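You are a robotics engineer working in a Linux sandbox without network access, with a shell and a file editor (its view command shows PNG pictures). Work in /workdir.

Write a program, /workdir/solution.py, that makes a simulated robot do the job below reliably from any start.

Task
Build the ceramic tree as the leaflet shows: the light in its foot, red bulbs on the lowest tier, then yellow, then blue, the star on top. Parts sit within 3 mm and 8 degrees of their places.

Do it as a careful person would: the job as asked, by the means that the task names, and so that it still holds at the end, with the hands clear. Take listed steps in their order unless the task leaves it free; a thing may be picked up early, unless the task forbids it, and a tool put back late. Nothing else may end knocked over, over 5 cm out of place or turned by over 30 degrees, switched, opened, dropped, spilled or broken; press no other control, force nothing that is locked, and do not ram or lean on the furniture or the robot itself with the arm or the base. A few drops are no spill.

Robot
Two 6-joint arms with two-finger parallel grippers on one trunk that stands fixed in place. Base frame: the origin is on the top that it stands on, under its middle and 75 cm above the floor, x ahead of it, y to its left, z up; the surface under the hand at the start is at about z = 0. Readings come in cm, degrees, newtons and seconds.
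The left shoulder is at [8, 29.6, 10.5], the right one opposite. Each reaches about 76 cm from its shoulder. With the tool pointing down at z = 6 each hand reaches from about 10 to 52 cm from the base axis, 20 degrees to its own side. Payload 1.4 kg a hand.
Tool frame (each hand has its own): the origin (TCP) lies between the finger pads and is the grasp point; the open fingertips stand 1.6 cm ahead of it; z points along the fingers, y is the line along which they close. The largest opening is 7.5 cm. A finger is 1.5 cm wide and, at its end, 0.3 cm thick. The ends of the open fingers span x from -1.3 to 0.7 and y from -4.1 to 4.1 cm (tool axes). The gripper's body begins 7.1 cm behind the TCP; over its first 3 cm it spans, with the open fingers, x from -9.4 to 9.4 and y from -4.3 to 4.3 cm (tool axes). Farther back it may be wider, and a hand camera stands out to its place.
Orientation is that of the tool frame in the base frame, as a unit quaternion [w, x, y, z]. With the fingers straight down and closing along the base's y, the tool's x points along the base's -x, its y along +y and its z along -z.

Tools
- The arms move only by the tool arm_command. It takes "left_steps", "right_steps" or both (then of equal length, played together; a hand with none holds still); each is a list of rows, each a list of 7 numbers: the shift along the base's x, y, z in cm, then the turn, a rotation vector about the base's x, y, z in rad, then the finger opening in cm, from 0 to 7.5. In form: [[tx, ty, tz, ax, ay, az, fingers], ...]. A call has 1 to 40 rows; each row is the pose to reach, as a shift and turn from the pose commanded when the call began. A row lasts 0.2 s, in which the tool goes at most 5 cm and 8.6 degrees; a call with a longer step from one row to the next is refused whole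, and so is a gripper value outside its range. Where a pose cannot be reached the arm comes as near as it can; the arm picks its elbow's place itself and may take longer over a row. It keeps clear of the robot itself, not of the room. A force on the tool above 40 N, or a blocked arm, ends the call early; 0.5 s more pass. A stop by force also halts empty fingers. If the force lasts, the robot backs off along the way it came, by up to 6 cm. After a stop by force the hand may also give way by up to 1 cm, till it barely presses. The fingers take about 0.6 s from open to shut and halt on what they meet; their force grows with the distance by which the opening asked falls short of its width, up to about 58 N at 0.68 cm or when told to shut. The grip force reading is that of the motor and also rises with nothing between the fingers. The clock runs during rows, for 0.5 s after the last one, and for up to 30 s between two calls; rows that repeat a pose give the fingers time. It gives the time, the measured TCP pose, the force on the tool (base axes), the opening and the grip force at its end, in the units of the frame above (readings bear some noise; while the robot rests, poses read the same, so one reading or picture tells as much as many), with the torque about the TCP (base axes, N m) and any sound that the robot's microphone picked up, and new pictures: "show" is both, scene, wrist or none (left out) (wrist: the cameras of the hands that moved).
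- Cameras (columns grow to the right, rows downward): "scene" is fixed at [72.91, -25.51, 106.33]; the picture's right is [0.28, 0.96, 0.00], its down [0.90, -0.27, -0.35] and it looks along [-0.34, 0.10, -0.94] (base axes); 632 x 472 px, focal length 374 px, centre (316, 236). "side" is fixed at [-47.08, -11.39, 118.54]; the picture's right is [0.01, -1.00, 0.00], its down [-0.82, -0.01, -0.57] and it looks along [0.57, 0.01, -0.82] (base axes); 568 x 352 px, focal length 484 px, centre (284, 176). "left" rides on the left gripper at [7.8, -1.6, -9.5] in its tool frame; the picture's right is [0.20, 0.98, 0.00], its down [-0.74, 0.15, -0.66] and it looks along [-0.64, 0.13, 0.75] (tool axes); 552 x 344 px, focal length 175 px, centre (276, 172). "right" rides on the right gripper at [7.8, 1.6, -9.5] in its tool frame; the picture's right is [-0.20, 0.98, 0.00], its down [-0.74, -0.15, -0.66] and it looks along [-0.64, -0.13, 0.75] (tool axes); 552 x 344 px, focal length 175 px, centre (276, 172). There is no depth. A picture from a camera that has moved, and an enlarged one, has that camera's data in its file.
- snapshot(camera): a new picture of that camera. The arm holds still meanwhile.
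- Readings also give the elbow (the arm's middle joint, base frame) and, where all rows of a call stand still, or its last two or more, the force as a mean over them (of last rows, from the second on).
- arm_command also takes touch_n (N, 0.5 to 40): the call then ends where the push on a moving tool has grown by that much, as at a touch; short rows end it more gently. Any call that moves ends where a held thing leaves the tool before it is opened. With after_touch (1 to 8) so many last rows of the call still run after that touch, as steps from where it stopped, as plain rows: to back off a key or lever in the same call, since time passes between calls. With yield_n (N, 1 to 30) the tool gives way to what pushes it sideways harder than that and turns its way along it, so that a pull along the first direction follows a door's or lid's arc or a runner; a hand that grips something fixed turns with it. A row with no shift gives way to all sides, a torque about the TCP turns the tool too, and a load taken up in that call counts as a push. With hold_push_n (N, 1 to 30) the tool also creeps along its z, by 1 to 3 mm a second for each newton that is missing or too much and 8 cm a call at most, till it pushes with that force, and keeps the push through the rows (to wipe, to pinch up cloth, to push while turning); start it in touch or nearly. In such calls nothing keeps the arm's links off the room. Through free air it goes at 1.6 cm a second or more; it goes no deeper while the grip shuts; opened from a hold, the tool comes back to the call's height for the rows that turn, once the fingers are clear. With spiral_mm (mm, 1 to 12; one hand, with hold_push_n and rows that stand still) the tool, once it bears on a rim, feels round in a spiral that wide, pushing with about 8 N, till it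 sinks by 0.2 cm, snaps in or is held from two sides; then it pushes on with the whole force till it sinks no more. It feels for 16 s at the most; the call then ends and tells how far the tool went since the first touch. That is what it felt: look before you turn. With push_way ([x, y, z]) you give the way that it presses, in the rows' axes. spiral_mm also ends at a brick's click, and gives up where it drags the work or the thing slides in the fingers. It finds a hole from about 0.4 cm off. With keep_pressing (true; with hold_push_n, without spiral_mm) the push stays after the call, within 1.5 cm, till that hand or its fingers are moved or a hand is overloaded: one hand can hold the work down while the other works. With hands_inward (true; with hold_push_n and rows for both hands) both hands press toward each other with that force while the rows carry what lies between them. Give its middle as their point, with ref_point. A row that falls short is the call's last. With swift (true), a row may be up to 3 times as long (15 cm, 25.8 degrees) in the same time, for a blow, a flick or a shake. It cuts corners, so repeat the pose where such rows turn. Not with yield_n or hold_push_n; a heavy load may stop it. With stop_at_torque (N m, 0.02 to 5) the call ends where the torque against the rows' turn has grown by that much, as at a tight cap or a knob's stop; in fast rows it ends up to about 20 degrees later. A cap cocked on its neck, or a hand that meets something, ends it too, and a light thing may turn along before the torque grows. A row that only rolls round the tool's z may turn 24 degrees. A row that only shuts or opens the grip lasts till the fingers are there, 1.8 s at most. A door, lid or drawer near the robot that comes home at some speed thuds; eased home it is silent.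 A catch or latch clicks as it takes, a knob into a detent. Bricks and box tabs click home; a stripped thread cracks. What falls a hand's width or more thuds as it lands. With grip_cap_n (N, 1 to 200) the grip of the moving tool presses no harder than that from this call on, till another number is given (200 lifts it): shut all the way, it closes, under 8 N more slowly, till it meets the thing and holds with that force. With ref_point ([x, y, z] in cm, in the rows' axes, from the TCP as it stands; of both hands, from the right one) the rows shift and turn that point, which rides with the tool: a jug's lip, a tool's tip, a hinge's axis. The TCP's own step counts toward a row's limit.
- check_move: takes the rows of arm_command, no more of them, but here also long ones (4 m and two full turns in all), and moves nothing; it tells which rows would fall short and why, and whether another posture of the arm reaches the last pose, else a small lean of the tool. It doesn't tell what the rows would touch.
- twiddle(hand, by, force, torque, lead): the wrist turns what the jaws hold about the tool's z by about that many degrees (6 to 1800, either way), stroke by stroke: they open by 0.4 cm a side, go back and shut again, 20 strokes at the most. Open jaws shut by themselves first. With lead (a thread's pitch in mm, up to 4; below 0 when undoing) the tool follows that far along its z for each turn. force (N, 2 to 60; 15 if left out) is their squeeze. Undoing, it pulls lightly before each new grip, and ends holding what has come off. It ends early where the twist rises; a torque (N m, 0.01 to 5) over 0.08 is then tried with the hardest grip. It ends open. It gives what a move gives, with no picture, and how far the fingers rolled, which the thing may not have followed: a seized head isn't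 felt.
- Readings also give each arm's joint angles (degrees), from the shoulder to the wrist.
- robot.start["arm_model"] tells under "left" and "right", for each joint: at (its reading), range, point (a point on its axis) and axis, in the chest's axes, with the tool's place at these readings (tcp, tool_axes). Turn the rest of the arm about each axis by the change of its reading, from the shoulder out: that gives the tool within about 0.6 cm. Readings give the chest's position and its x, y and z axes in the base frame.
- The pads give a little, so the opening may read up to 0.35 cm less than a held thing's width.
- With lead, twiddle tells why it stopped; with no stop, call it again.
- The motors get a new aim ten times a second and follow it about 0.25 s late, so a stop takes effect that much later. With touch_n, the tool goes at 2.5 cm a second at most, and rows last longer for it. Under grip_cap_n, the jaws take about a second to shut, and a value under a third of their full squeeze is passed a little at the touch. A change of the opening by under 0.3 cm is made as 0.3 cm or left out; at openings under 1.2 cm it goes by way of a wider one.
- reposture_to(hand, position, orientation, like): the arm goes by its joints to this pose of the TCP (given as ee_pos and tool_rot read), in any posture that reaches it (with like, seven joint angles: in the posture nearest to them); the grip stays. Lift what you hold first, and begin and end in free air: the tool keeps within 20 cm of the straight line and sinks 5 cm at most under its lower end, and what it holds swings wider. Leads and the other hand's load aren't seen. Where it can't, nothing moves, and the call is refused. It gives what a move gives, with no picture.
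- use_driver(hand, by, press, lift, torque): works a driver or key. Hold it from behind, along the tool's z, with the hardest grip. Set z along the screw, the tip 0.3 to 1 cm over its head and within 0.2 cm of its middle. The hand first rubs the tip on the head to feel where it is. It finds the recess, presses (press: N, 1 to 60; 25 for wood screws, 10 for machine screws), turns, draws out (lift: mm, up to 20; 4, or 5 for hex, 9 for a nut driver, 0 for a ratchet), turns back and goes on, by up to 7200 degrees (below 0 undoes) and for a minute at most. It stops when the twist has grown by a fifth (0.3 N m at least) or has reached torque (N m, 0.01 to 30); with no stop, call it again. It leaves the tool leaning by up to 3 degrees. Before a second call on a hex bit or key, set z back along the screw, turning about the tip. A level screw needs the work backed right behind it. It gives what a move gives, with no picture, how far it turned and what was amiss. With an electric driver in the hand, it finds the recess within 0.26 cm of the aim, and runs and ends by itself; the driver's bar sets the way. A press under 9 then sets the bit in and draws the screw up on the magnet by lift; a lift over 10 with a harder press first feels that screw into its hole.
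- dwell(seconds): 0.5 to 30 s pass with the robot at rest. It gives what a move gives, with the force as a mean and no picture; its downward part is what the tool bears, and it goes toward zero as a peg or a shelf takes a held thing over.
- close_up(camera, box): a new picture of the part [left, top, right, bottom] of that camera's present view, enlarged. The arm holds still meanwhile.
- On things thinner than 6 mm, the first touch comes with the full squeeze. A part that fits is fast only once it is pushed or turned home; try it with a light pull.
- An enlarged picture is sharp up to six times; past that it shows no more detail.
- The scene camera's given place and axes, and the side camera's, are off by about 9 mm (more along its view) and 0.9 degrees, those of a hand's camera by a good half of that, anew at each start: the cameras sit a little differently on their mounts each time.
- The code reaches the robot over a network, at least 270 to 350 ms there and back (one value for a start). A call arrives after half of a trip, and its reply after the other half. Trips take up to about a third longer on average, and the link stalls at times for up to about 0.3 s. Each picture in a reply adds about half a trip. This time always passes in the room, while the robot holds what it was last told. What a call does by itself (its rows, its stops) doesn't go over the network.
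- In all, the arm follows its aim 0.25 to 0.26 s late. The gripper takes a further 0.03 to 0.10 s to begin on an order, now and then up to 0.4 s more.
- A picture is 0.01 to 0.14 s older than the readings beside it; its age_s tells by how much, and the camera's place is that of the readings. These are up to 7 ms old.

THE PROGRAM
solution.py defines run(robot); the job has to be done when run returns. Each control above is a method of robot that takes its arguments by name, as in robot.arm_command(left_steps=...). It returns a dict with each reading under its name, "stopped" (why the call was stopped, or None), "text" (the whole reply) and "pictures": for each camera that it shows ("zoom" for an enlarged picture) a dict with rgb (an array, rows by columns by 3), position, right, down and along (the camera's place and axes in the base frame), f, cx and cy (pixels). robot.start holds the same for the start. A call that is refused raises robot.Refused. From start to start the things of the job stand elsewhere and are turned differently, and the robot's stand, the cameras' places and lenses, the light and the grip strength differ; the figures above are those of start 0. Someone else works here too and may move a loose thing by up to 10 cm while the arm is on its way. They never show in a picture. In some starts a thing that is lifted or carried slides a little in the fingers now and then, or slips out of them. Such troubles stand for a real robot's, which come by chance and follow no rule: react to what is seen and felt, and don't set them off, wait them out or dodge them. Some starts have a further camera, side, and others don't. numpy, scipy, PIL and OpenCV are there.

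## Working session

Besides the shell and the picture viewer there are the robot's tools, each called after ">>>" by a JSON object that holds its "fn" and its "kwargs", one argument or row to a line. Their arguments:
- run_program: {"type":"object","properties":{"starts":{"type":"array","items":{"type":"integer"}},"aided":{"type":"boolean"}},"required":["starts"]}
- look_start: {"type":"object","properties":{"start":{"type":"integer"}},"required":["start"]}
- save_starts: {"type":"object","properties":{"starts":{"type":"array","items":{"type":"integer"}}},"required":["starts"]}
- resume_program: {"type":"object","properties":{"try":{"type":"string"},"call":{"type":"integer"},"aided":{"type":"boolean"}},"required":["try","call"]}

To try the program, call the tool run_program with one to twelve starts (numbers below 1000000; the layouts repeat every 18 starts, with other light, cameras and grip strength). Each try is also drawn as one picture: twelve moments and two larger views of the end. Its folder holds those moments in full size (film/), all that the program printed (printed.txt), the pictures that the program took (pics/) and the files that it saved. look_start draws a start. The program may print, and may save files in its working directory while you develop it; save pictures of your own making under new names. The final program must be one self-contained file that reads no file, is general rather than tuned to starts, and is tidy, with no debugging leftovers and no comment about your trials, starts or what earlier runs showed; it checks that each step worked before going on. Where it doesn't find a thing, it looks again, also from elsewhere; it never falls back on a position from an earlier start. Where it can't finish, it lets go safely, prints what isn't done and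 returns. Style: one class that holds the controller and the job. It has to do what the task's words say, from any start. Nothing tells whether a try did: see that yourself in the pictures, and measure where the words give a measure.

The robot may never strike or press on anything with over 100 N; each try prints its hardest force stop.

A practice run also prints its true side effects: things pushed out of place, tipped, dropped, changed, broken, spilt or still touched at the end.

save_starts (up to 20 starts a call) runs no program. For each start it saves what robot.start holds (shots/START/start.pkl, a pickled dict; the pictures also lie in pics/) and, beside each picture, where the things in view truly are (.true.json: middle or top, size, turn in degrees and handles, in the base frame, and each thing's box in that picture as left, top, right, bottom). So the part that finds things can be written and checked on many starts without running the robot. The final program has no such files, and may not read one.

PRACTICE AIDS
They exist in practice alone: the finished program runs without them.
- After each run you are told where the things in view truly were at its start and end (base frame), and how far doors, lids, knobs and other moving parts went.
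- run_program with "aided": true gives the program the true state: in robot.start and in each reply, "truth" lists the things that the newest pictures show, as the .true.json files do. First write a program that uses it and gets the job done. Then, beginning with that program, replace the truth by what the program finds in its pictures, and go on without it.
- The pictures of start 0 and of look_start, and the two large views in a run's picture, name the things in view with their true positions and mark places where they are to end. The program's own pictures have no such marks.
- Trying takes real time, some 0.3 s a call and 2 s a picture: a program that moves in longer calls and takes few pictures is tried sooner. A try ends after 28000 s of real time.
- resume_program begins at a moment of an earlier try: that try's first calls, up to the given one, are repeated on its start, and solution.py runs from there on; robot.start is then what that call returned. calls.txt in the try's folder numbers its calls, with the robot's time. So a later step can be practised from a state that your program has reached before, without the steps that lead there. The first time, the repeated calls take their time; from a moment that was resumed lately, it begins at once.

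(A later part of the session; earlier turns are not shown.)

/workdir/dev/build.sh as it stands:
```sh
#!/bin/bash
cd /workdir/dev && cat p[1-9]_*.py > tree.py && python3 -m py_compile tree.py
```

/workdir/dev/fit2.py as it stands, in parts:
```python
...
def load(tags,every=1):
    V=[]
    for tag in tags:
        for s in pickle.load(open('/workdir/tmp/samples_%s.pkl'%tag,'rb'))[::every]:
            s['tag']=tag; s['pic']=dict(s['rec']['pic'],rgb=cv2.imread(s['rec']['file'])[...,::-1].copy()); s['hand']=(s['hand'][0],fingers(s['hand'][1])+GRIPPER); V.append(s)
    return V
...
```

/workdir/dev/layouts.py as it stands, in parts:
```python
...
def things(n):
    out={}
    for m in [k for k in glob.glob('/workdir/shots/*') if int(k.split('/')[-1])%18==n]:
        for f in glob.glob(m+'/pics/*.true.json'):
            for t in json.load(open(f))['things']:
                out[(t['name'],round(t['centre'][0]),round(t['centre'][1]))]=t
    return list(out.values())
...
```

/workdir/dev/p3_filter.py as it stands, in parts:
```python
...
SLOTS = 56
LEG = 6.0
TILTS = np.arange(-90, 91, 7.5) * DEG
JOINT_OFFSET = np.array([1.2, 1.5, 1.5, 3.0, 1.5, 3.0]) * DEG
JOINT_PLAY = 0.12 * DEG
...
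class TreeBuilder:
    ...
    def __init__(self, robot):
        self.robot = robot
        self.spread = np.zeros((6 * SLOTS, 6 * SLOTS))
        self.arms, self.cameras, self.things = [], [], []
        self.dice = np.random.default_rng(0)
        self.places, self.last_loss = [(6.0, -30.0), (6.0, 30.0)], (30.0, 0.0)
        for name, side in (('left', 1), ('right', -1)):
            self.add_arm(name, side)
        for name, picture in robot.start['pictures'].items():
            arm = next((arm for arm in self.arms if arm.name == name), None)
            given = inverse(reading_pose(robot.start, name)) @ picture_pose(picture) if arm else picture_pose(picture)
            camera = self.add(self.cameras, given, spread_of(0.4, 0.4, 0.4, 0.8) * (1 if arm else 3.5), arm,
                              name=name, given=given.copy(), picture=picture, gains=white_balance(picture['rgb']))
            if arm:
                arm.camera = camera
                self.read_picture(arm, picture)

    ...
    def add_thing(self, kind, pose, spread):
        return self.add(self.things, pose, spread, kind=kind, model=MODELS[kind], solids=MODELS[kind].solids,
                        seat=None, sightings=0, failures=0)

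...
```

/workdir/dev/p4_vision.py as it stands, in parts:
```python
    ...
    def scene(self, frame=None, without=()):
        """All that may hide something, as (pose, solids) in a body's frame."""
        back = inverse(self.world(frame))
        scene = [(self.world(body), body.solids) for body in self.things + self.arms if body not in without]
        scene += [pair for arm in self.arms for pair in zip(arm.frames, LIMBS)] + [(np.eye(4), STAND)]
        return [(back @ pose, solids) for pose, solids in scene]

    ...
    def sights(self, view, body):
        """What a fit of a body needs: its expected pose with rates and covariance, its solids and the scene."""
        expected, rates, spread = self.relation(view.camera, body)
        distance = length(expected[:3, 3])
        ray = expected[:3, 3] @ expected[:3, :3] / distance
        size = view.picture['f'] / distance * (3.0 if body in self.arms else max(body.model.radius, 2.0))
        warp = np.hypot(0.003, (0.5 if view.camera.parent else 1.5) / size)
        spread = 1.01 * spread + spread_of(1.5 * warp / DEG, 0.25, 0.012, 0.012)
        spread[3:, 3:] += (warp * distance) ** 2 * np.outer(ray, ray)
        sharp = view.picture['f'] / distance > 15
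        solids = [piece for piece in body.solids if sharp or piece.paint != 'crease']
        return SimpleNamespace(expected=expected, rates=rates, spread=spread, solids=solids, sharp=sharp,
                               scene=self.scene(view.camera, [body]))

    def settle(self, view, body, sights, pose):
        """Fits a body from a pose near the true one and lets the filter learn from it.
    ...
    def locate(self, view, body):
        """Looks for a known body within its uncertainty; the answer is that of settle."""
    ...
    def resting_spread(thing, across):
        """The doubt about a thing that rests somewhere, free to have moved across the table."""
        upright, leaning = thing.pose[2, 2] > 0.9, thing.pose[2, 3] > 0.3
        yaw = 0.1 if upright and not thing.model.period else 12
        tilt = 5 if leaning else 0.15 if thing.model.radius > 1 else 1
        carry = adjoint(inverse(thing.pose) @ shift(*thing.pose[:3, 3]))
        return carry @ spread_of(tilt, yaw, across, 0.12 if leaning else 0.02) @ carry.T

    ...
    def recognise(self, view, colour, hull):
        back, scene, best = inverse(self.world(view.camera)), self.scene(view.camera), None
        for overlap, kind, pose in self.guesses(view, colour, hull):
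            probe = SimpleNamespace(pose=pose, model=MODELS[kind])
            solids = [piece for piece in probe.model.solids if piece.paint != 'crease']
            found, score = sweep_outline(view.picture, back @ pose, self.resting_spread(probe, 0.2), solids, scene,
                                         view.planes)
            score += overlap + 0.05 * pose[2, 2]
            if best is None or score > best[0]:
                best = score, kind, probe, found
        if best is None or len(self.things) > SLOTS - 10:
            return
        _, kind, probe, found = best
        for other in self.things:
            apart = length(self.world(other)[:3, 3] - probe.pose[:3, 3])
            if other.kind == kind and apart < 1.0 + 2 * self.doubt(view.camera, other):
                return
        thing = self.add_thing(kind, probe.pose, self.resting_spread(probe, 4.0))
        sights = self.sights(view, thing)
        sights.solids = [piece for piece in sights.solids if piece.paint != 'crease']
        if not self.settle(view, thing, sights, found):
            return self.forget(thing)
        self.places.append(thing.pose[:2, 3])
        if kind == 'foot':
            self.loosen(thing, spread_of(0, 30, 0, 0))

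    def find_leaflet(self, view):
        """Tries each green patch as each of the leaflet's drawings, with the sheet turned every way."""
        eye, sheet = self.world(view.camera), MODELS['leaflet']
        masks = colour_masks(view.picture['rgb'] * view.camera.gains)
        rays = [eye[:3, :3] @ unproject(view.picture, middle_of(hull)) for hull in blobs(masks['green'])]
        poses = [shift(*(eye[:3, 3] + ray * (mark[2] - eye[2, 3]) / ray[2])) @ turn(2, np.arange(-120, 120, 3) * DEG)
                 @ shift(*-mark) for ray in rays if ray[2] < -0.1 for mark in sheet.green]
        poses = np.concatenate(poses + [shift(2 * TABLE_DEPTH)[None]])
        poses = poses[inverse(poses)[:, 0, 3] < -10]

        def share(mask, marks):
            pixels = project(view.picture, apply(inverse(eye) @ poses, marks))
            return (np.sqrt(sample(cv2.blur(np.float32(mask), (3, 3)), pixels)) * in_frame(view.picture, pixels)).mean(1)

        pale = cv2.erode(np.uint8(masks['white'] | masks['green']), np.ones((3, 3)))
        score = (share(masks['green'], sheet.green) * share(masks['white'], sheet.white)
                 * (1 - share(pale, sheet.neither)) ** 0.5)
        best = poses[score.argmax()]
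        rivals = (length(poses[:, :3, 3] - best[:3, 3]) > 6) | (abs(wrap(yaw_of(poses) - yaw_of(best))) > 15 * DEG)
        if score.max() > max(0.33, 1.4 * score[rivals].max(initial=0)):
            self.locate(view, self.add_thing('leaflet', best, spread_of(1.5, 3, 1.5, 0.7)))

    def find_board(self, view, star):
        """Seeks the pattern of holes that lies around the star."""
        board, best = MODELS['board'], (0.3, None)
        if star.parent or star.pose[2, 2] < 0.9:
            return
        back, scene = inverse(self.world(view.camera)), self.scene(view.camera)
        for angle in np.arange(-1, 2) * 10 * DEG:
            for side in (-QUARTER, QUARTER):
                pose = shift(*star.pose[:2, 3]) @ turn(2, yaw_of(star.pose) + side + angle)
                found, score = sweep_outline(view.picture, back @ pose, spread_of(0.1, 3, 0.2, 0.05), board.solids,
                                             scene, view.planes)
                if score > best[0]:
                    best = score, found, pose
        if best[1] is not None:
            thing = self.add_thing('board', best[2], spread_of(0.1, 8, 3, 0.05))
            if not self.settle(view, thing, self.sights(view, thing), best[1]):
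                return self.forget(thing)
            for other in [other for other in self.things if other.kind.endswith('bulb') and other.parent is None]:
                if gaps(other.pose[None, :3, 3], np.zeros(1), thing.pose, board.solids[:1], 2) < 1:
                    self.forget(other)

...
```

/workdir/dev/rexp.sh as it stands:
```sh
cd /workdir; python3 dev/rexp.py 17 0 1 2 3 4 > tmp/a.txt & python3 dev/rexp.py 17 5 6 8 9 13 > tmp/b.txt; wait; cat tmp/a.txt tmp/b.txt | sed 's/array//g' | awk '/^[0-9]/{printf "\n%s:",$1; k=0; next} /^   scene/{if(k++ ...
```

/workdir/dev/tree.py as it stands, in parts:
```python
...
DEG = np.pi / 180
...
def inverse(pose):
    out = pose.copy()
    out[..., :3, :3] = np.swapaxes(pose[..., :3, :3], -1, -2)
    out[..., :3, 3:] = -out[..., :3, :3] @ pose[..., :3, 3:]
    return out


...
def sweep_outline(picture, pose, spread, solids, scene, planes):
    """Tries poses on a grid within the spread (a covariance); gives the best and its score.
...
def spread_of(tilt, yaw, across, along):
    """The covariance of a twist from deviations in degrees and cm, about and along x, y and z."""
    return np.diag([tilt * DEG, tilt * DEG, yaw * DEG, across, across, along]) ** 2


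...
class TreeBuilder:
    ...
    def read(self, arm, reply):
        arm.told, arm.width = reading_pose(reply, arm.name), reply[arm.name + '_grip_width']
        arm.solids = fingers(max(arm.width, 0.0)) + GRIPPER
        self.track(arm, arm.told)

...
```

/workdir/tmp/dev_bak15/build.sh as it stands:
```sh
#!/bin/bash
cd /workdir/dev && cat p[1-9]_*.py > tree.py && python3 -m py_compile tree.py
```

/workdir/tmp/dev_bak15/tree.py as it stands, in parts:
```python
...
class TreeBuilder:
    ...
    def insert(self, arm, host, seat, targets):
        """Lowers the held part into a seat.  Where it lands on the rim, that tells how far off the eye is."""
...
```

```bash
cd /workdir; export OMP_NUM_THREADS=1 OPENBLAS_NUM_THREADS=1; time bash dev/rexp.sh; cat runs/017_start13/dbg.txt | cut -c1-260 | head -50
```

```text
0: | scene 15 s(-1.4 0.1|1.7) m(-0.8 -0.8|1.7) f(-1.0 -0.6|1.8) l(-0.7 -1.1|1.7) | left 21 s(0.8 0.4|4.5) m(0.9 -0.6|4.8) f(0.7 -0.3|3.4) l(0.9 -0.9|4.7) | right 21 s(0.9 0.3|6.3) m(1.2 -0.5|8.0) f(1.0 -0.3|7.5) l(1.3 -0.7|7.6)
1: | scene 13 s(-0.6 0.2|0.8) m(-0.9 0.7|1.1) | left 18 s(-0.6 -0.2|1.5) m(-0.3 -0.1|0.7) l(-0.3 -0.4|1.0) f(-0.5 -0.2|1.3) | right 20 s(-0.9 -0.1|4.7) m(-0.6 -0.2|2.6) l(-0.8 -0.5|2.9) f(-0.9 -0.2|4.2)
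2: | scene 15 m(1.8 -1.6|2.4) s(1.9 -1.1|2.9) | left 20 m(1.2 -0.1|3.3) s(1.3 0.1|7.0) f(1.1 0.1|2.8) | right 20 m(0.2 -0.9|4.1) s(0.8 0.0|7.2) f(0.0 -0.3|0.7)
3: | scene 16 l(3.0 -0.5|3.2) s(1.9 0.1|2.5) | left 22 l(-0.3 -0.2|0.7) m(-0.3 -0.0|0.8) f(-0.6 -0.1|1.7) s(-1.1 0.1|4.8) | right 22 l(-0.8 -0.2|3.7) m(-0.8 -0.1|4.0) f(-1.0 -0.1|5.7) s(-1.4 0.1|8.5)
4: | scene 18 s(-3.5 -0.8|4.9) | left 21 s(-0.8 -0.6|3.2) f(-2.5 -1.4|5.2) | right 20 s(-0.3 -0.5|2.5) f(-1.0 -0.7|3.9)
5: | scene 21 s(-2.3 -0.1|3.2) f(-1.4 -0.2|2.3) m(-1.1 0.0|1.6) l(-0.8 -0.3|1.2) | left 21 s(-0.3 0.2|1.3) f(0.2 -0.2|1.1) m(0.7 -0.2|2.6) l(0.5 -0.6|2.4) | right 21 s(-0.4 0.4|2.6) f(0.1 0.0|0.5) m(0.6 -0.0|2.3) l(0.3 -0.4|1.9)
6: | scene 21 s(1.2 2.9|4.7) m(2.5 2.0|5.2) f(1.9 2.3|4.9) l(2.0 1.4|3.4) | left 20 s(-0.4 -0.9|2.2) f(-0.5 -0.6|1.6) | right 25 s(-1.3 -0.4|8.4) f(-1.0 -0.6|5.6) m(-0.6 -0.5|1.2)
8: | scene 17 m(-1.2 -2.6|3.2) f(-1.0 -2.3|3.2) s(-0.6 -1.8|2.9) | left 21 m(0.3 -0.8|2.3) f(0.1 -0.6|1.9) s(0.1 -0.1|0.7) l(0.1 -0.8|2.2) | right 21 m(0.5 -0.4|2.9) f(0.3 -0.2|2.8) s(0.3 0.1|2.2) l(0.3 -0.4|2.6)
9: | scene 21 l(-0.8 -0.3|1.0) m(-0.8 -0.1|1.1) f(-0.9 -0.2|1.5) s(-1.1 0.3|1.9) | left 21 l(0.0 0.0|0.1) m(-0.0 0.1|0.3) f(-0.2 0.0|0.5) s(-0.6 0.3|1.6) | right 21 l(0.4 0.2|1.4) m(0.3 0.3|1.5) f(0.1 0.2|1.0) s(-0.3 0.5|2.3)
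13: | scene 13 l(-0.4 -6.6|7.0) s(0.5 -4.2|5.7) | left 17 s(1.4 -0.2|4.1) m(0.5 -0.7|2.9) | right 22 s(1.2 -0.1|3.7) m(-0.4 -0.5|2.4) l(-0.8 -0.9|3.6)
   1     4   route left [25.5 46.6 40.8] [ 40. -25.  75.  65.  -1.   0.] miss [-0.19  0.11  0.2 ]
   2     8   route right [ 25.5 -46.5  40.8] [-40. -25.  74.  66.  -0.  -1.] miss [-0.18  0.01  0.12]
   3    11   pic scene f1700 large:0.90/8 !small:0.35/1 blue:1.00/0 0.2s +large[ 31.7 -40.9   0. ] +blue[44.2  8.6  0. ]
   4    14   pic scene f1700 blue:1.00/0 small:0.91/0 star:0.86/0 yellow:1.00/0 yellow:1.00/0 red:1.00/0 red:1.00/0 blue:1.00/0 blue:0.93/0 blue:1.00/0 board:1.00/1 0.3s +small[25.3 40.9  0. ] +star[32.8 18.6  0.7] +yellow[46.  25.2  0. ] +yellow[46.8 16.5  0.
   5    16   pic scene f1700 board:1.00/1 small:0.93/0 star:1.00/0 yellow:1.00/0 yellow:1.00/0 red:1.00/0 red:1.00/0 blue:1.00/0 blue:1.00/0 !tip:0.21/0 blue:1.00/0 0.2s +blue[35.3 21.9  0.6]
   6    18   pic scene f1700 small:0.93/0 blue:1.00/0 0.1s
   7    21   pic scene f1700 large:0.92/2 0.1s
   8    24   pic scene f1700 large:0.91/0 !small:0.33/1 0.1s
   9    26   pic scene f1700 small:0.91/0 yellow:1.00/0 blue:1.00/0 0.1s
  10    30   pic side f976 board:0.90/8 small:0.83/5 star:0.80/0 yellow:1.00/0 yellow:1.00/0 red:1.00/0 blue:1.00/0 blue:1.00/0 0.1s
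  11    32   pic side f976 large:0.93/3 medium:0.88/0 yellow:0.93/0 0.2s +medium[ 32.9 -22.8   0. ] +yellow[ 49.4 -16.5   0. ]
  12    35   pic side f976 red:1.00/0 0.0s +red[11.1 17.4  0. ]
  13    37   pic side f976 board:0.86/0 small:0.86/0 star:0.85/0 yellow:1.00/0 blue:1.00/0 blue:1.00/0 red:1.00/0 0.1s
  14    39   pic side f976 large:0.90/1 medium:0.89/0 0.1s
  15    41   pic side f976 board:0.84/0 small:0.79/0 star:0.85/0 yellow:1.00/0 yellow:1.00/0 red:1.00/0 blue:1.00/0 blue:1.00/0 0.1s
  16    43   pic side f976 medium:0.90/0 red:1.00/0 0.1s
  17    46   route left [21.3 39.2 18. ] [ 29. -32. 115.  72.  -5. -14.] miss [-0.3   0.1  -0.01]
  19    51   pic left f174 small:0.91/6 yellow:1.00/1 red:1.00/1 blue:1.00/0 0.1s
  21    59   route left [ 35.7 -13.2  14.7] [-46.  37.  59.  52.  40.  47.] miss [ 0.44 -0.11 -0.06]
  23    63   pic left f174 !large:0.35/3 !medium:0.33/5 yellow:0.74/9 0.1s -large[ 31.9 -38.2   0. ]
  25    69   route left [24.7 39.2 17.4] [ 19. -21. 110.  76. -21. -53.] miss [ 0.01 -0.17  0.15]
  27    73   pic left f174 small:0.86/3 0.0s
  28    76   route left [25.5 46.5 40.5] [ 40. -26.  76.  64.  -0.  -0.] miss [-0.15 -0.04 -0.12]
  29    78   route right [ 29.3 -22.8  18. ] [ 18. -18. 108.  66.   1.   3.] miss [ 0.08  0.04 -0.32]
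  31    82   pic right f174 !board:0.16/9 medium:0.82/8 large:0.85/11 light:1.00/0 !yellow:0.58/0 0.2s +large[ 33.3 -37.5   0. ] +light[42.9 -3.8 -0. ]
  32    86   route right [21.5 27.8 18.2] [75. 42. 46. 41. -1. -1.] miss [ 0.07 -0.37  0.4 ]
  34    91   pic right f174 !small:0.07/1 !star:0.15/1 !yellow:0.06/1 !red:0.00/0 !blue:0.00/0 blue:0.62/17 !small:0.39/3 !light:0.29/0 !star:0.58/1 !yellow:0.43/0 !red:0.41/0 !blue:0.53/0 !blue:0.43/0 0.3s -small[26.2 44.  -0. ] -yellow[46.8 28.7  0. ]
  35    95   route right [ 30.6 -18.2  17.8] [32. -2. 94. 83. 24. 75.] miss [ 0.05  0.31 -0.27]
  37    98   pic right f174 large:0.74/6 medium:0.80/9 yellow:1.00/0 0.1s +yellow[48.  -5.9 -0. ]
  37    98     leaflet [54.99 -9.29 -0.91] yaw 0 tilt 0.5 seen 0 sd [1.51 0.72 0.63]
  37    98     blue bulb [44.57 11.22 -0.  ] yaw -0 tilt 0.1 seen 1 sd [0.1  0.18 0.18]
  37    98     star [33.21 21.17  0.7 ] yaw -0 tilt 0.2 seen 4 sd [1.11 0.17 0.15]
  37    98     yellow bulb [47.14 19.18  0.  ] yaw -0 tilt 0.2 seen 3 sd [0.1  0.17 0.18]
  37    98     red bulb [47.64 22.75  0.  ] yaw -0 tilt 0.2 seen 4 sd [0.1  0.17 0.18]
  37    98     red bulb [44.92 15.28 -0.  ] yaw -0 tilt 0.1 seen 1 sd [0.1  0.18 0.18]
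  37    98     blue bulb [25.74 30.47 -0.  ] yaw 0 tilt 0.2 seen 5 sd [0.1  0.17 0.14]
  37    98     blue bulb [34.05 34.04  0.  ] yaw 0 tilt 0.2 seen 7 sd [0.1  0.17 0.15]
  37    98     board [33.18 21.17  0.03] yaw -91 tilt 0.1 seen 4 sd [0.31 0.14 0.16]
  37    98     blue bulb [35.78 24.41  0.6 ] yaw 90 tilt 89.5 seen 0 sd [4.97 0.12 0.2 ]
  37    98     medium tier [ 33.47 -21.72  -0.01] yaw 3 tilt 0.1 seen 4 sd [0.27 0.21 0.14]
  37    98     yellow bulb [ 50.03 -15.4   -0.  ] yaw -0 tilt 0.2 seen 1 sd [0.1  0.21 0.19]
  37    98     red bulb [11.71 18.43  0.  ] yaw -0 tilt 0.3 seen 2 sd [0.1  0.16 0.14]
  37    98     large tier [ 32.32 -38.24   0.01] yaw 9 tilt 0.0 seen 1 sd [0.47 0.27 0.14]
  37    98     light [42.49 -4.41 -0.  ] yaw -0 tilt 0.0 seen 0 sd [0.1  0.28 0.27]
  37    98     yellow bulb [48.   -5.86 -0.  ] yaw 0 tilt 0.0 seen 0 sd [0.1  0.26 0.21]
  37    98     left [-2.67 -2.09  0.39 -0.72 -1.6  -4.22] sd [0.35 0.49 0.45 0.43 0.35 0.39] cam [-0.57  0.34  0.24  0.08  0.16 -0.98]
  37    98     right [-6.35 -0.43  1.14  2.03 -1.15 -1.68] sd [0.26 0.51 0.56 0.36 0.32 0.42] cam [-0.25  0.5   0.53 -0.42 -0.15 -0.6 ]
  38    99   pic right f174 large:0.75/0 medium:0.80/1 yellow:1.00/0 0.1s
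  39   101   route right [ 25.6 -46.2  40.5] [-40. -26.  76.  65.  -1.   1.] miss [-0.08  0.34 -0.16]
  40   103   pic scene f1679 board:1.00/1 large:0.88/2 medium:0.67/0 0.1s
real	0m29.817s
user	0m53.244s
sys	0m1.079s
```

```bash
cd /workdir; cp -r dev tmp/dev_bak17; export OMP_NUM_THREADS=1 OPENBLAS_NUM_THREADS=1; python3 - <<'E'
import re
p='dev/p4_vision.py'; s=open(p).read()
s=s.replace("""        warp = np.hypot(0.003, (0.5 if view.camera.parent else 1.5) / size)
        spread = 1.01 * spread + spread_of(1.5 * warp / DEG, 0.25, 0.012, 0.012)
""","""        warp, blur = (np.hypot(0.003, 0.5 / size), 0.012) if view.camera.parent else (0.08, 0.15)
        spread = 1.01 * spread + spread_of(1.5 * warp / DEG, 0.25, blur, blur)
""")
open(p,'w').write(s)
E
bash dev/build.sh; time bash dev/rexp.sh
```

```text
0: | scene 15 s(-0.6 -0.6|0.9) m(-0.9 -1.1|1.9) f(-0.9 -0.9|1.6) l(-1.0 -1.2|1.8) | left 21 s(0.9 0.6|4.9) m(0.4 -0.3|1.7) f(0.4 -0.0|1.2) l(0.2 -0.5|1.4) | right 21 s(0.9 0.2|6.5) m(0.9 -0.4|4.8) f(0.9 -0.2|5.4) l(1.0 -0.5|4.2)
1: | scene 13 s(-1.0 0.3|1.2) m(-1.6 0.8|1.6) | left 18 s(-0.8 -0.2|1.9) m(-0.9 0.0|2.0) l(-0.9 -0.0|1.5) f(-0.8 -0.2|1.8) | right 21 s(-1.0 -0.2|5.1) m(-1.0 -0.2|3.4) l(-1.1 -0.4|3.4) f(-1.0 -0.3|4.8)
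2: | scene 14 m(1.5 -1.6|1.9) s(1.9 -1.2|2.8) | left 20 m(1.3 -0.1|2.8) s(1.3 0.1|6.4) f(1.1 0.0|2.5) | right 20 m(0.1 -1.0|4.2) s(0.8 -0.0|6.6) f(-0.0 -0.4|0.9)
3: | scene 16 l(4.0 -0.6|3.2) s(2.5 -0.0|3.0) | left 20 l(-0.5 0.6|2.2) f(-0.7 0.5|3.1) s(-1.2 0.2|5.0) | right 21 l(-0.9 0.1|4.1) f(-1.0 0.1|6.1) s(-1.5 0.1|8.8) m(-0.9 0.2|4.1)
4: | scene 19 s(-3.7 -0.7|4.7) m(-13.9 -15.1|23.6) | left 18 s(-0.8 -0.3|3.1) f(-1.8 -0.1|4.0) | right 18 s(-0.2 -0.2|1.4) f(-0.4 -0.2|1.7)
5: | scene 21 s(-2.4 -0.0|2.9) f(-1.6 -0.0|2.4) m(-1.3 0.2|1.9) l(-1.0 -0.1|1.3) | left 21 s(-0.3 0.2|1.3) f(0.1 -0.1|0.6) m(0.5 -0.1|1.4) l(0.3 -0.4|1.3) | right 21 s(-0.4 0.4|2.5) f(0.0 0.0|0.2) m(0.3 -0.0|1.1) l(0.1 -0.3|0.9)
6: | scene 21 s(2.4 2.7|5.1) m(2.7 1.8|4.6) f(2.4 2.1|5.0) l(2.0 1.6|3.3) | left 20 s(-0.2 -0.7|1.8) f(-0.4 -0.4|1.0) | right 26 s(-1.3 -0.3|8.1) f(-1.0 -0.5|5.3) m(-0.5 -0.4|1.1)
8: | scene 17 m(-2.2 -2.0|3.0) f(-1.6 -1.8|2.9) s(-0.6 -1.7|2.6) | left 21 m(-0.3 -0.5|1.0) f(-0.2 -0.3|0.8) s(0.0 -0.0|0.2) l(-0.4 -0.4|1.0) | right 21 m(0.2 -0.3|1.3) f(0.2 -0.1|1.7) s(0.2 0.0|1.8) l(0.1 -0.3|1.3)
9: | scene 21 l(-1.7 0.5|2.0) m(-1.6 0.3|2.0) f(-1.5 0.4|2.2) s(-1.2 0.4|1.8) | left 21 l(-0.6 0.4|1.4) m(-0.6 0.3|1.2) f(-0.5 0.3|1.4) s(-0.5 0.3|1.2) | right 21 l(0.3 0.2|0.9) m(0.2 0.2|0.9) f(0.1 0.2|0.7) s(-0.3 0.3|1.2)
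13: | scene 13 l(0.7 -8.2|6.9) s(0.9 -4.7|6.2) | left 16 l(-0.3 -3.1|5.0) s(0.8 -1.7|4.6) m(0.0 -2.8|5.0) | right 21 l(-0.3 -3.1|5.0) s(0.8 -1.7|4.6) m(0.0 -2.8|5.0) m(-5.9 74.8|60.1)
real	0m31.018s
user	0m55.829s
sys	0m1.040s
```

```bash
cd /workdir; export OMP_NUM_THREADS=1 OPENBLAS_NUM_THREADS=1; python3 - <<'E'
p='dev/p4_vision.py'; s=open(p).read()
s=s.replace("self.resting_spread(probe, 4.0))","self.resting_spread(probe, ANYWHERE))")
s=s.replace("""            self.locate(view, self.add_thing('leaflet', best, spread_of(1.5, 3, 1.5, 0.7)))
""","""            found, _ = sweep_outline(view.picture, inverse(eye) @ best, spread_of(1.5, 3, 1.5, 0.7), sheet.solids,
                                     self.scene(view.camera), view.planes)
            thing = self.add_thing('leaflet', best, spread_of(1.5, 12, ANYWHERE, 0.7))
            self.settle(view, thing, self.sights(view, thing), found)
""")
s=s.replace("spread_of(0.1, 8, 3, 0.05))","spread_of(0.1, 12, ANYWHERE, 0.05))")
s=s.replace("""        warp, blur = (np.hypot(0.003, 0.5 / size), 0.012) if view.camera.parent else (0.08, 0.15)
""","""        warp, blur = (np.hypot(0.003, 0.5 / size), 0.012) if view.camera.parent else (0.05, 0.1)
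""")
open(p,'w').write(s)
p='dev/p3_filter.py'; s=open(p).read()
s=s.replace("LEG = 6.0\n","LEG = 6.0\nANYWHERE = 40.0\n")
s=s.replace("(1 if arm else 3.5)","(1 if arm else 5)")
open(p,'w').write(s)
E
bash dev/build.sh; time bash dev/rexp.sh
```

```text
0: | scene 14 s(-0.3 0.2|0.2) m(-0.5 -0.5|0.5) f(-0.6 -0.2|0.4) l(-0.6 -0.7|0.6) | left 17 s(1.1 0.7|4.6) m(0.9 -0.0|2.1) f(0.8 0.2|1.9) l(0.8 -0.1|1.5) | right 18 s(1.0 0.3|6.1) m(1.1 -0.4|4.5) f(1.0 -0.2|4.8) l(1.1 -0.5|3.6)
1: | scene 10 s(-0.4 0.2|0.3) m(-0.6 0.7|0.5) | left 14 s(-0.2 0.1|0.5) l(-0.1 0.1|0.3) f(-0.2 0.1|0.6) | right 16 s(-0.9 -0.2|3.9) l(-1.0 -0.5|2.7) f(-1.0 -0.2|3.7)
2: | scene 12 m(3.0 -2.3|1.1) s(2.8 -1.5|1.4) | left 16 m(1.6 -0.1|2.5) s(1.4 0.2|4.4) f(1.4 0.6|1.9) | right 16 m(0.1 -1.0|3.4) s(0.7 -0.0|3.9) f(0.1 -0.0|0.1)
3: | scene 15 l(2.2 -0.1|0.8) s(1.3 0.2|0.6) | left 18 l(-1.4 0.1|2.4) s(-1.8 -0.0|6.2) f(-1.5 -0.0|3.4) | right 18 s(-2.1 -0.4|7.8) f(0.1 0.3|0.5) m(0.2 -0.2|0.1)
4: | scene 14 s(-1.4 -1.0|0.8) | left 15 s(0.1 -0.2|0.6) f(-0.3 -0.4|0.7) | right 16 s(0.2 0.1|0.7) f(0.2 -0.3|1.5) l(0.3 -0.5|0.2)
5: | scene 17 s(-1.9 -0.7|1.0) f(-1.2 -0.7|0.8) m(-0.9 -0.5|0.6) l(-0.6 -0.7|0.2) | left 17 m(-1.8 -0.7|3.6) s(-0.6 -0.2|0.2) f(-0.6 -0.1|0.2) | right 17 m(-1.9 -0.5|3.9) s(-0.3 0.4|0.8) f(-0.4 -0.5|0.7)
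6: | scene 20 s(0.6 3.0|1.8) m(1.3 2.2|1.6) f(0.9 2.5|1.7) l(0.9 1.9|0.5) | left 21 s(-1.5 0.1|4.0) m(-1.4 0.5|4.5) f(-1.4 0.3|4.8) l(-1.1 0.5|2.9) | right 21 s(-1.6 0.2|11.4) m(-1.4 0.6|5.7) f(-1.5 0.4|9.2) l(-1.2 0.5|4.3)
8: | scene 15 m(-0.9 -2.9|1.2) f(-0.6 -2.4|1.1) s(0.2 -2.0|1.1) | left 20 m(1.0 0.2|1.2) f(0.9 0.2|1.4) s(0.8 0.3|1.9) l(0.9 0.2|1.1) | right 20 m(0.4 -0.4|1.3) f(0.4 -0.1|1.6) s(0.4 0.2|1.8) l(0.2 -0.3|1.1)
9: | scene 17 l(-0.6 -0.3|0.4) m(-0.5 -0.4|0.4) f(-0.6 -0.3|0.4) s(-0.4 -0.0|0.3) | left 17 l(0.2 0.3|0.4) m(0.2 0.3|0.3) f(0.1 0.2|0.3) s(0.0 0.2|0.3) | right 17 l(0.4 -0.0|1.2) m(0.4 0.0|1.2) f(0.2 0.0|0.7) s(0.0 0.3|0.8)
13: | scene 9 l(-1.8 -5.5|1.8) s(-0.9 -3.4|1.5) | left 14 l(0.8 -0.6|2.1) s(1.3 0.2|3.0) m(1.0 -0.4|2.4) | right 15 l(-0.4 -0.4|1.4) s(0.9 0.0|2.1) m(-0.2 -0.2|0.8)
real	0m20.191s
user	0m39.144s
sys	0m0.592s
```

```bash
cd /workdir; export OMP_NUM_THREADS=1 OPENBLAS_NUM_THREADS=1; for s in 7 11 14 15; do grep -E "^ *[0-9]+ +[0-9]+ +(foot|left|right|board) " runs/015_start$s/dbg.txt | tail -4 | cut -c1-200; python3 -c "
import sys; sys.path.insert(0,'dev'); import layouts
print([(t['name'],t['centre']) for t in layouts.things($s) if 'foot' in t['name']])"; done; python3 - <<'E'
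import pickle,numpy as np
for n in (0,1,3,6,7,11):
    s=pickle.load(open('/workdir/shots/%d/start.pkl'%n,'rb'))
    print(n,s['chest position'],np.round(s['chest axes'],4).tolist(), s['arm_model']['left']['joints'][0] if 'joints' in s['arm_model']['left'] else str(s['arm_model']['left'])[:200])
E
```

```text
1365  3264     foot [ 41.83 -18.57  -0.06] yaw 42 tilt 0.1 seen 291 sd [0.24 0.02 0.03]
1365  3264     board [19.16 -3.29  0.13] yaw -41 tilt 0.7 seen 263 sd [0.05 0.02 0.02]
1365  3264     left [ 1.32 -0.23  0.7  -0.51  1.22  0.88] sd [0.18 0.21 0.27 0.28 0.23 0.25] cam [-0.22 -0.17  0.01 -0.61  0.1   0.37]
1365  3264     right [ 1.24  0.34 -1.02 -1.85  1.29 -1.2 ] sd [0.18 0.21 0.25 0.23 0.21 0.24] cam [-0.57  0.14 -0.6   0.46  0.02 -1.3 ]
[('tree foot', [40.8, -19.0, 2.8])]
 580  1202     foot [ 39.75 -21.42  -0.04] yaw -45 tilt 0.1 seen 46 sd [0.31 0.05 0.04]
 580  1202     board [20.39 -1.52  0.13] yaw -46 tilt 0.3 seen 49 sd [0.12 0.05 0.03]
 580  1202     left [-1.23  0.75 -0.57 -1.75 -0.96  2.03] sd [0.11 0.15 0.23 0.22 0.18 0.23] cam [ 0.11  0.46  0.71 -0.24 -0.22 -0.38]
 580  1202     right [-0.71  0.15 -0.01 -0.25  0.85  4.35] sd [0.15 0.14 0.16 0.15 0.15 0.21] cam [-0.02  0.2   0.25  0.95  0.2  -0.54]
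[('tree foot', [39.4, -21.0, 2.8])]
1136  2936     board [19.62 -2.9   0.09] yaw -45 tilt 0.5 seen 90 sd [0.08 0.04 0.03]
1136  2936     foot [ 36.98 -24.63  -0.04] yaw -42 tilt 0.6 seen 44 sd [0.37 0.04 0.04]
1136  2936     left [ 2.64 -0.21  1.67  3.37  0.36  1.51] sd [0.13 0.17 0.22 0.2  0.18 0.23] cam [-0.11 -0.26  0.03 -0.41  0.22 -0.19]
1136  2936     right [ 2.03 -0.23 -0.18 -2.11 -1.47 -1.43] sd [0.16 0.18 0.19 0.17 0.18 0.22] cam [ 0.34 -0.14 -0.04  0.03  0.81  0.32]
[('tree foot', [36.0, -25.9, 2.8])]
  54    91     board [20.2  -1.75  0.04] yaw -45 tilt 0.2 seen 4 sd [0.23 0.09 0.09]
  54    91     foot [ 38.   -27.82   0.  ] yaw 0 tilt 0.0 seen 0 sd [32.14  0.1   0.12]
  54    91     left [ 0.1   0.86  0.14 -0.16 -0.46 -0.76] sd [0.2  0.23 0.23 0.23 0.18 0.29] cam [-0.16  0.38  0.4   0.27  0.45  0.35]
  54    91     right [ 0.79  0.22  0.23 -0.74  2.96  1.21] sd [0.2  0.25 0.33 0.22 0.17 0.24] cam [ 0.21 -0.38 -0.39 -0.01 -0.18 -1.35]
[('tree foot', [39.6, -21.0, 2.8])]
0 [0.01, 0.01, 10.5] [[1.0, 0.0, 0.0], [0.0, 1.0, 0.0], [0.0, 0.0, 1.0]] {'at': [11.12, 4.18, 0.0, 97.23, 79.62, 90.03, 11.29], 'range': [[-148.0, 173.0], [-88.0, 118.0], [0.0, 0.0], [2.0, 175.0], [-88.0, 88.0], [2.0, 178.0], [-118.0, 118.0]], 'point': [[6.0, 30.0, -4.09],
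1 [-0.01, 0.0, 10.5] [[1.0, 0.0, 0.0], [0.0, 1.0, 0.0], [0.0, 0.0, 1.0]] {'at': [11.91, 25.04, 0.0, 74.08, 81.75, 89.62, 11.8], 'range': [[-148.0, 173.0], [-88.0, 118.0], [0.0, 0.0], [2.0, 175.0], [-88.0, 88.0], [2.0, 178.0], [-118.0, 118.0]], 'point': [[6.0, 30.0, -4.09],
3 [0.0, 0.0, 10.49] [[1.0, 0.0, 0.0], [0.0, 1.0, 0.0], [0.0, 0.0, 1.0]] {'at': [11.13, 4.03, 0.0, 103.04, 73.21, 89.73, 11.28], 'range': [[-148.0, 173.0], [-88.0, 118.0], [0.0, 0.0], [2.0, 175.0], [-88.0, 88.0], [2.0, 178.0], [-118.0, 118.0]], 'point': [[6.0, 30.0, -4.09]
6 [-0.01, -0.01, 10.49] [[1.0, 0.0, 0.0], [0.0, 1.0, 0.0], [0.0, 0.0, 1.0]] {'at': [11.83, 24.87, 0.0, 77.83, 78.02, 89.55, 11.8], 'range': [[-148.0, 173.0], [-88.0, 118.0], [0.0, 0.0], [2.0, 175.0], [-88.0, 88.0], [2.0, 178.0], [-118.0, 118.0]], 'point': [[6.0, 30.0, -4.09],
7 [-0.02, -0.01, 10.48] [[1.0, 0.0, 0.0], [0.0, 1.0, 0.0], [0.0, 0.0, 1.0]] {'at': [11.87, 25.35, 0.0, 72.37, 83.46, 89.68, 11.87], 'range': [[-148.0, 173.0], [-88.0, 118.0], [0.0, 0.0], [2.0, 175.0], [-88.0, 88.0], [2.0, 178.0], [-118.0, 118.0]], 'point': [[6.0, 30.0, -4.09]
11 [0.01, -0.01, 10.51] [[1.0, 0.0, 0.0], [0.0, 1.0, 0.0], [0.0, 0.0, 1.0]] {'at': [11.18, 4.22, 0.0, 97.08, 79.8, 89.78, 11.18], 'range': [[-148.0, 173.0], [-88.0, 118.0], [0.0, 0.0], [2.0, 175.0], [-88.0, 88.0], [2.0, 178.0], [-118.0, 118.0]], 'point': [[6.0, 30.0, -4.09], 
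```

```bash
cd /workdir; export OMP_NUM_THREADS=1 OPENBLAS_NUM_THREADS=1; cat dev/replay.py; grep -n "arm\.base\|\.errors" dev/p*.py | cut -c1-170
```

```text
"""replay.py RUN:START [first last] : runs the present estimator over a recorded try"""
import sys; sys.path[:0]=['/workdir/dev','/workdir']
from harness import *
import harness,ov,re,glob
class Rep(Dev):
    def __init__(s,run,first=0,log=None):
        s.dir=ov.rundir(run); s.R=ov.load(run); s.f=log or open(os.devnull,'w'); s.t0=time.time(); s.recs=[]; s.robot=SimpleNamespace(n=0); s.samples=[]; s.keep=False
        cks=sorted(int(f.split('_')[-1][:-4]) for f in glob.glob(s.dir+'/ck_*.pkl')); s.first=min(c for c in cks if c>=first)
        s.restore(s.dir+'/ck_%d.pkl'%s.first)
        for t in s.things:
            if t.kind=='tip' and '015' in s.dir: s.loosen(t,spread_of(0,12,0,0))
        for b in s.arms+s.cameras+s.things:
            d=dict(b.__dict__); b.__dict__.clear(); b.identity=object(); b.__dict__.update({k:v for k,v in d.items() if k!='identity'})
    def settle(s,view,body,sights,pose):
        r=super().settle(view,body,sights,pose)
        if r and s.keep and hasattr(body,'kind'): view.hits.append((body,sights))
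        return r
    def play(s,last=1e9,out=print):
        thing=arm=host=None; line=''; state='pick'; s.rows=[]
        for l in open(s.dir+'/dbg.txt'):
            w=l.split()
            if len(w)<3 or not w[0].isdigit(): continue
            n=int(w[0]); s.robot.n=n
            if n<s.first or n>last or (n==s.first and w[2]!='PLAN'): continue
            if w[2]=='PLAN':
                out(line[:250]); m=re.search(r'PLAN (.*?) \[(.*?)\] (\w+) tilt (\S+).*-> (.*?) (\d|None) ',l); arm=s.arms[m[3]=='right']; p=np.array(m[2].split(),float)
                line='%d %s %s t%s:'%(n,m[1][:6],m[3][0],m[4]); host=s.one(m[5]); num=int(m[6]) if m[6]!='None' else None
                if arm.held is None: thing=min(s.loose(m[1]),key=lambda t:length(t.pose[:3,3]-p)); state='pick'
            elif w[2]=='pic':
                rec=s.R[n]; cam=[c for c in s.cameras if c.name==rec['cam']][0]
                for a,(rd,_,wd) in zip(s.arms,rec['arms']):
                    a.width=wd; a.solids=fingers(max(wd,0))+GRIPPER; s.track(a,tool_pose(a.base,rd))
                view=SimpleNamespace(camera=cam,picture=ov.picture(rec),planes={},fits=[],n=n,hits=[])
                tg=[thing] if thing in s.things else []
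                if state=='held' and host and rec['fits'] and rec['fits'][0][0]==host.kind: tg=[host,thing]
                s.study(view,tg); s.recs.append(dict(rec,fits=view.fits))
                if s.keep: s.sample(view)
            elif w[2]=='grip':
                arm.width=float(w[4])
                if -.5<arm.width-thing.model.width<.3: s.take_over(arm,thing); state='held'; p0=inverse(arm.camera.pose)@thing.pose
            elif w[2]=='release' and arm.held:
                arm.held=None; seat=s.nearest(thing,host,num); s.hand_over(thing,host,seat); state='free'
            elif w[2]=='REL':
                if w[3]!='released': seat=s.nearest(thing,host,num)
                off=s.world(thing)[:3,3]-(s.world(host)@seat)[:3,3]; ray=s.world(thing)[:3,3]-s.world(arm.camera)[:3,3]; ray/=length(ray); h=ray[:2]/length(ray[:2])
                off=np.array([off[:2]@h,off[0]*-h[1]+off[1]*h[0],off[2]])
                if w[3]=='aligned':
                    p1=inverse(arm.camera.pose)@thing.pose
                    if 'drift' not in line: line+=' drift %.2f'%(length(p1[:3,3])-length(p0[:3,3]))
                if w[3]=='down': line+=' D(%.2f %.2f %.2f)'%tuple(off); down=off
                if w[3]=='released':
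                    line+=' r(%.2f %.2f %.2f)'%tuple(off); s.pin(thing,seat); thing.seat=num; s.rows.append((thing.kind,down,off))
        out(line[:250])
    def nearest(s,thing,host,num):
        rel=s.relation(host,thing)[0]; seats=host.model.seats[thing.kind]; seat=seats[length(seats[:,:3,3]-rel[:3,3]).argmin()]
        y=yaw_of(rel); p=thing.model.period
        return seat@turn(2,np.round(y/QUARTER)*QUARTER if p==QUARTER else y)
    if not hasattr(TreeBuilder,'take_over'):
        def take_over(s,arm,thing):
            pose=s.relation(arm,thing)[0]; pose[1,3]-=apply(pose,[Z*thing.model.grip])[0,1]
            s.rehome(thing,arm,pose,np.eye(6),spread_of(2,2 if thing.model.period else .1,.06,.05)); arm.held=thing
        def hand_over(s,thing,host,seat): s.rehome(thing,host,seat,np.zeros((6,6)),spread_of(3,3 if thing.model.period else .1,.15,.3))
        def pin(s,thing,seat):
            offset=twist_of(inverse(thing.pose)@seat); _,rates,spread=s.relation(thing.parent,thing)
            play=spread_of(2 if thing.model.pegged else .4,3,.04,.03); s.absorb(rates,spread,spread@np.linalg.solve(spread+play,offset),np.linalg.inv(play))
    def sample(s,view):
        if view.camera.parent is None: return
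        back=inverse(s.world(view.camera)); bodies=[]
        for t in s.things:
            chain=[]; b=t
            while b in s.things: chain.append((id(b.identity),b.kind,b.pose.copy())); b=b.parent
            bodies.append(dict(id=id(t.identity),kind=t.kind,pose=back@s.world(t),chain=chain,held=b is not None,ok=any(t is h for h,_ in view.hits),seated=t.seat is not None))
        a=view.camera.parent
        s.samples.append(dict(n=view.n,rec={k:s.R[view.n][k] for k in('pic','file')},bodies=bodies,hand=(back@a.pose,a.width),eye=s.world(view.camera)))
def summary(rows):
    for name in('bulb','tier','light','tip','star'):
        d=np.array([np.r_[r[1],r[2]] for r in rows if r[0].endswith(name)])
        if len(d): print('%-6s n%d'%(name,len(d)),'down',np.median(d[:,:3],0),'sd',d[:,:3].std(0),'released',np.median(d[:,3:],0),'sd',d[:,3:].std(0))
if __name__=='__main__':
    os.chdir('/workdir/tmp'); a=[x for x in sys.argv[1:] if x[0]!='-']; tag=a[0].replace(':','_')
    D=Rep(a[0],int(a[1]) if len(a)>1 else 0,open('rep_%s.txt'%tag,'w')); D.keep='-k' in sys.argv
    D.play(int(a[2]) if len(a)>2 else 1e9,(lambda l:None) if '-q' in sys.argv else print); summary(D.rows); pickle.dump(D.recs,open('rep_%s.pkl'%tag,'wb'))
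    if D.keep: pickle.dump(D.samples,open('samples_%s.pkl'%tag,'wb'))
dev/p3_filter.py:147:            arm.errors += step[self.span(arm)]
dev/p3_filter.py:183:        arm.joints = arm.reading + arm.errors[:6] + arm.errors[6:]
dev/p3_filter.py:184:        arm.frames = links(arm.base, arm.joints)
dev/p3_filter.py:191:        reading = solve_joints(arm.base, pose)
dev/p3_filter.py:197:        arm.reading, arm.errors = reading, arm.errors * kept
dev/p4_vision.py:132:        near = np.min([length(points[:, :2] - arm.base[:2]) for arm in self.arms], 0) < 85
dev/p5_motion.py:7:            start, poses = tool_pose(arm.base, arm.command), tool_pose(arm.base, chunk)
dev/p5_motion.py:42:        path = solve_joints(arm.base, np.array([arm.pose @ motion(twist * share) for share in np.arange(7) / 6]))
dev/p5_motion.py:43:        if joint_margin(path[-1] - arm.errors[:6]) < -0.5 * DEG:
dev/p5_motion.py:45:        return spaced(arm.base, path, step, 6.5 * DEG)
dev/p5_motion.py:52:        end, above = solve_joints(arm.base, np.array([goal, shift(z=0.8) @ goal]))
dev/p5_motion.py:54:        lead_in = self.line(arm, tool_pose(arm.base, end + 0.95 * back), 1.2)
dev/p5_motion.py:60:        reached = joint_margin(solve_joints(arm.base, poses) - arm.errors[:6]) > DEG
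dev/p5_motion.py:78:        frames = links(arm.base, joints)
dev/p5_motion.py:95:        joints = solve_joints(arm.base, np.stack([poses, shift(z=rise) @ poses]))
dev/p5_motion.py:96:        readings = joints - arm.errors[:6]
dev/p5_motion.py:117:        self.route(arm, solve_joints(arm.base, goal), opening)
dev/p5_motion.py:131:            joints = spaced(arm.base, path, 1.5, 7 * DEG)
dev/p5_motion.py:138:                return self.follow(arm, spaced(arm.base, path, 2.6 if arm.held else 3.6, 6.5 * DEG))
dev/p5_motion.py:150:        arm.rest = postures[(room + 0.5 * swings * np.sign(arm.base[1])).argmax()]
dev/p6_job.py:24:        marks.sort(key=lambda thing: abs(length(thing.pose[:3, 3] - arm.base) - 35) - 4 * thing.model.radius)
dev/p7_plan.py:52:        reach = np.array([length(spots - arm.base[:2]) - 33 for arm in self.arms]) ** 2 / 20
```

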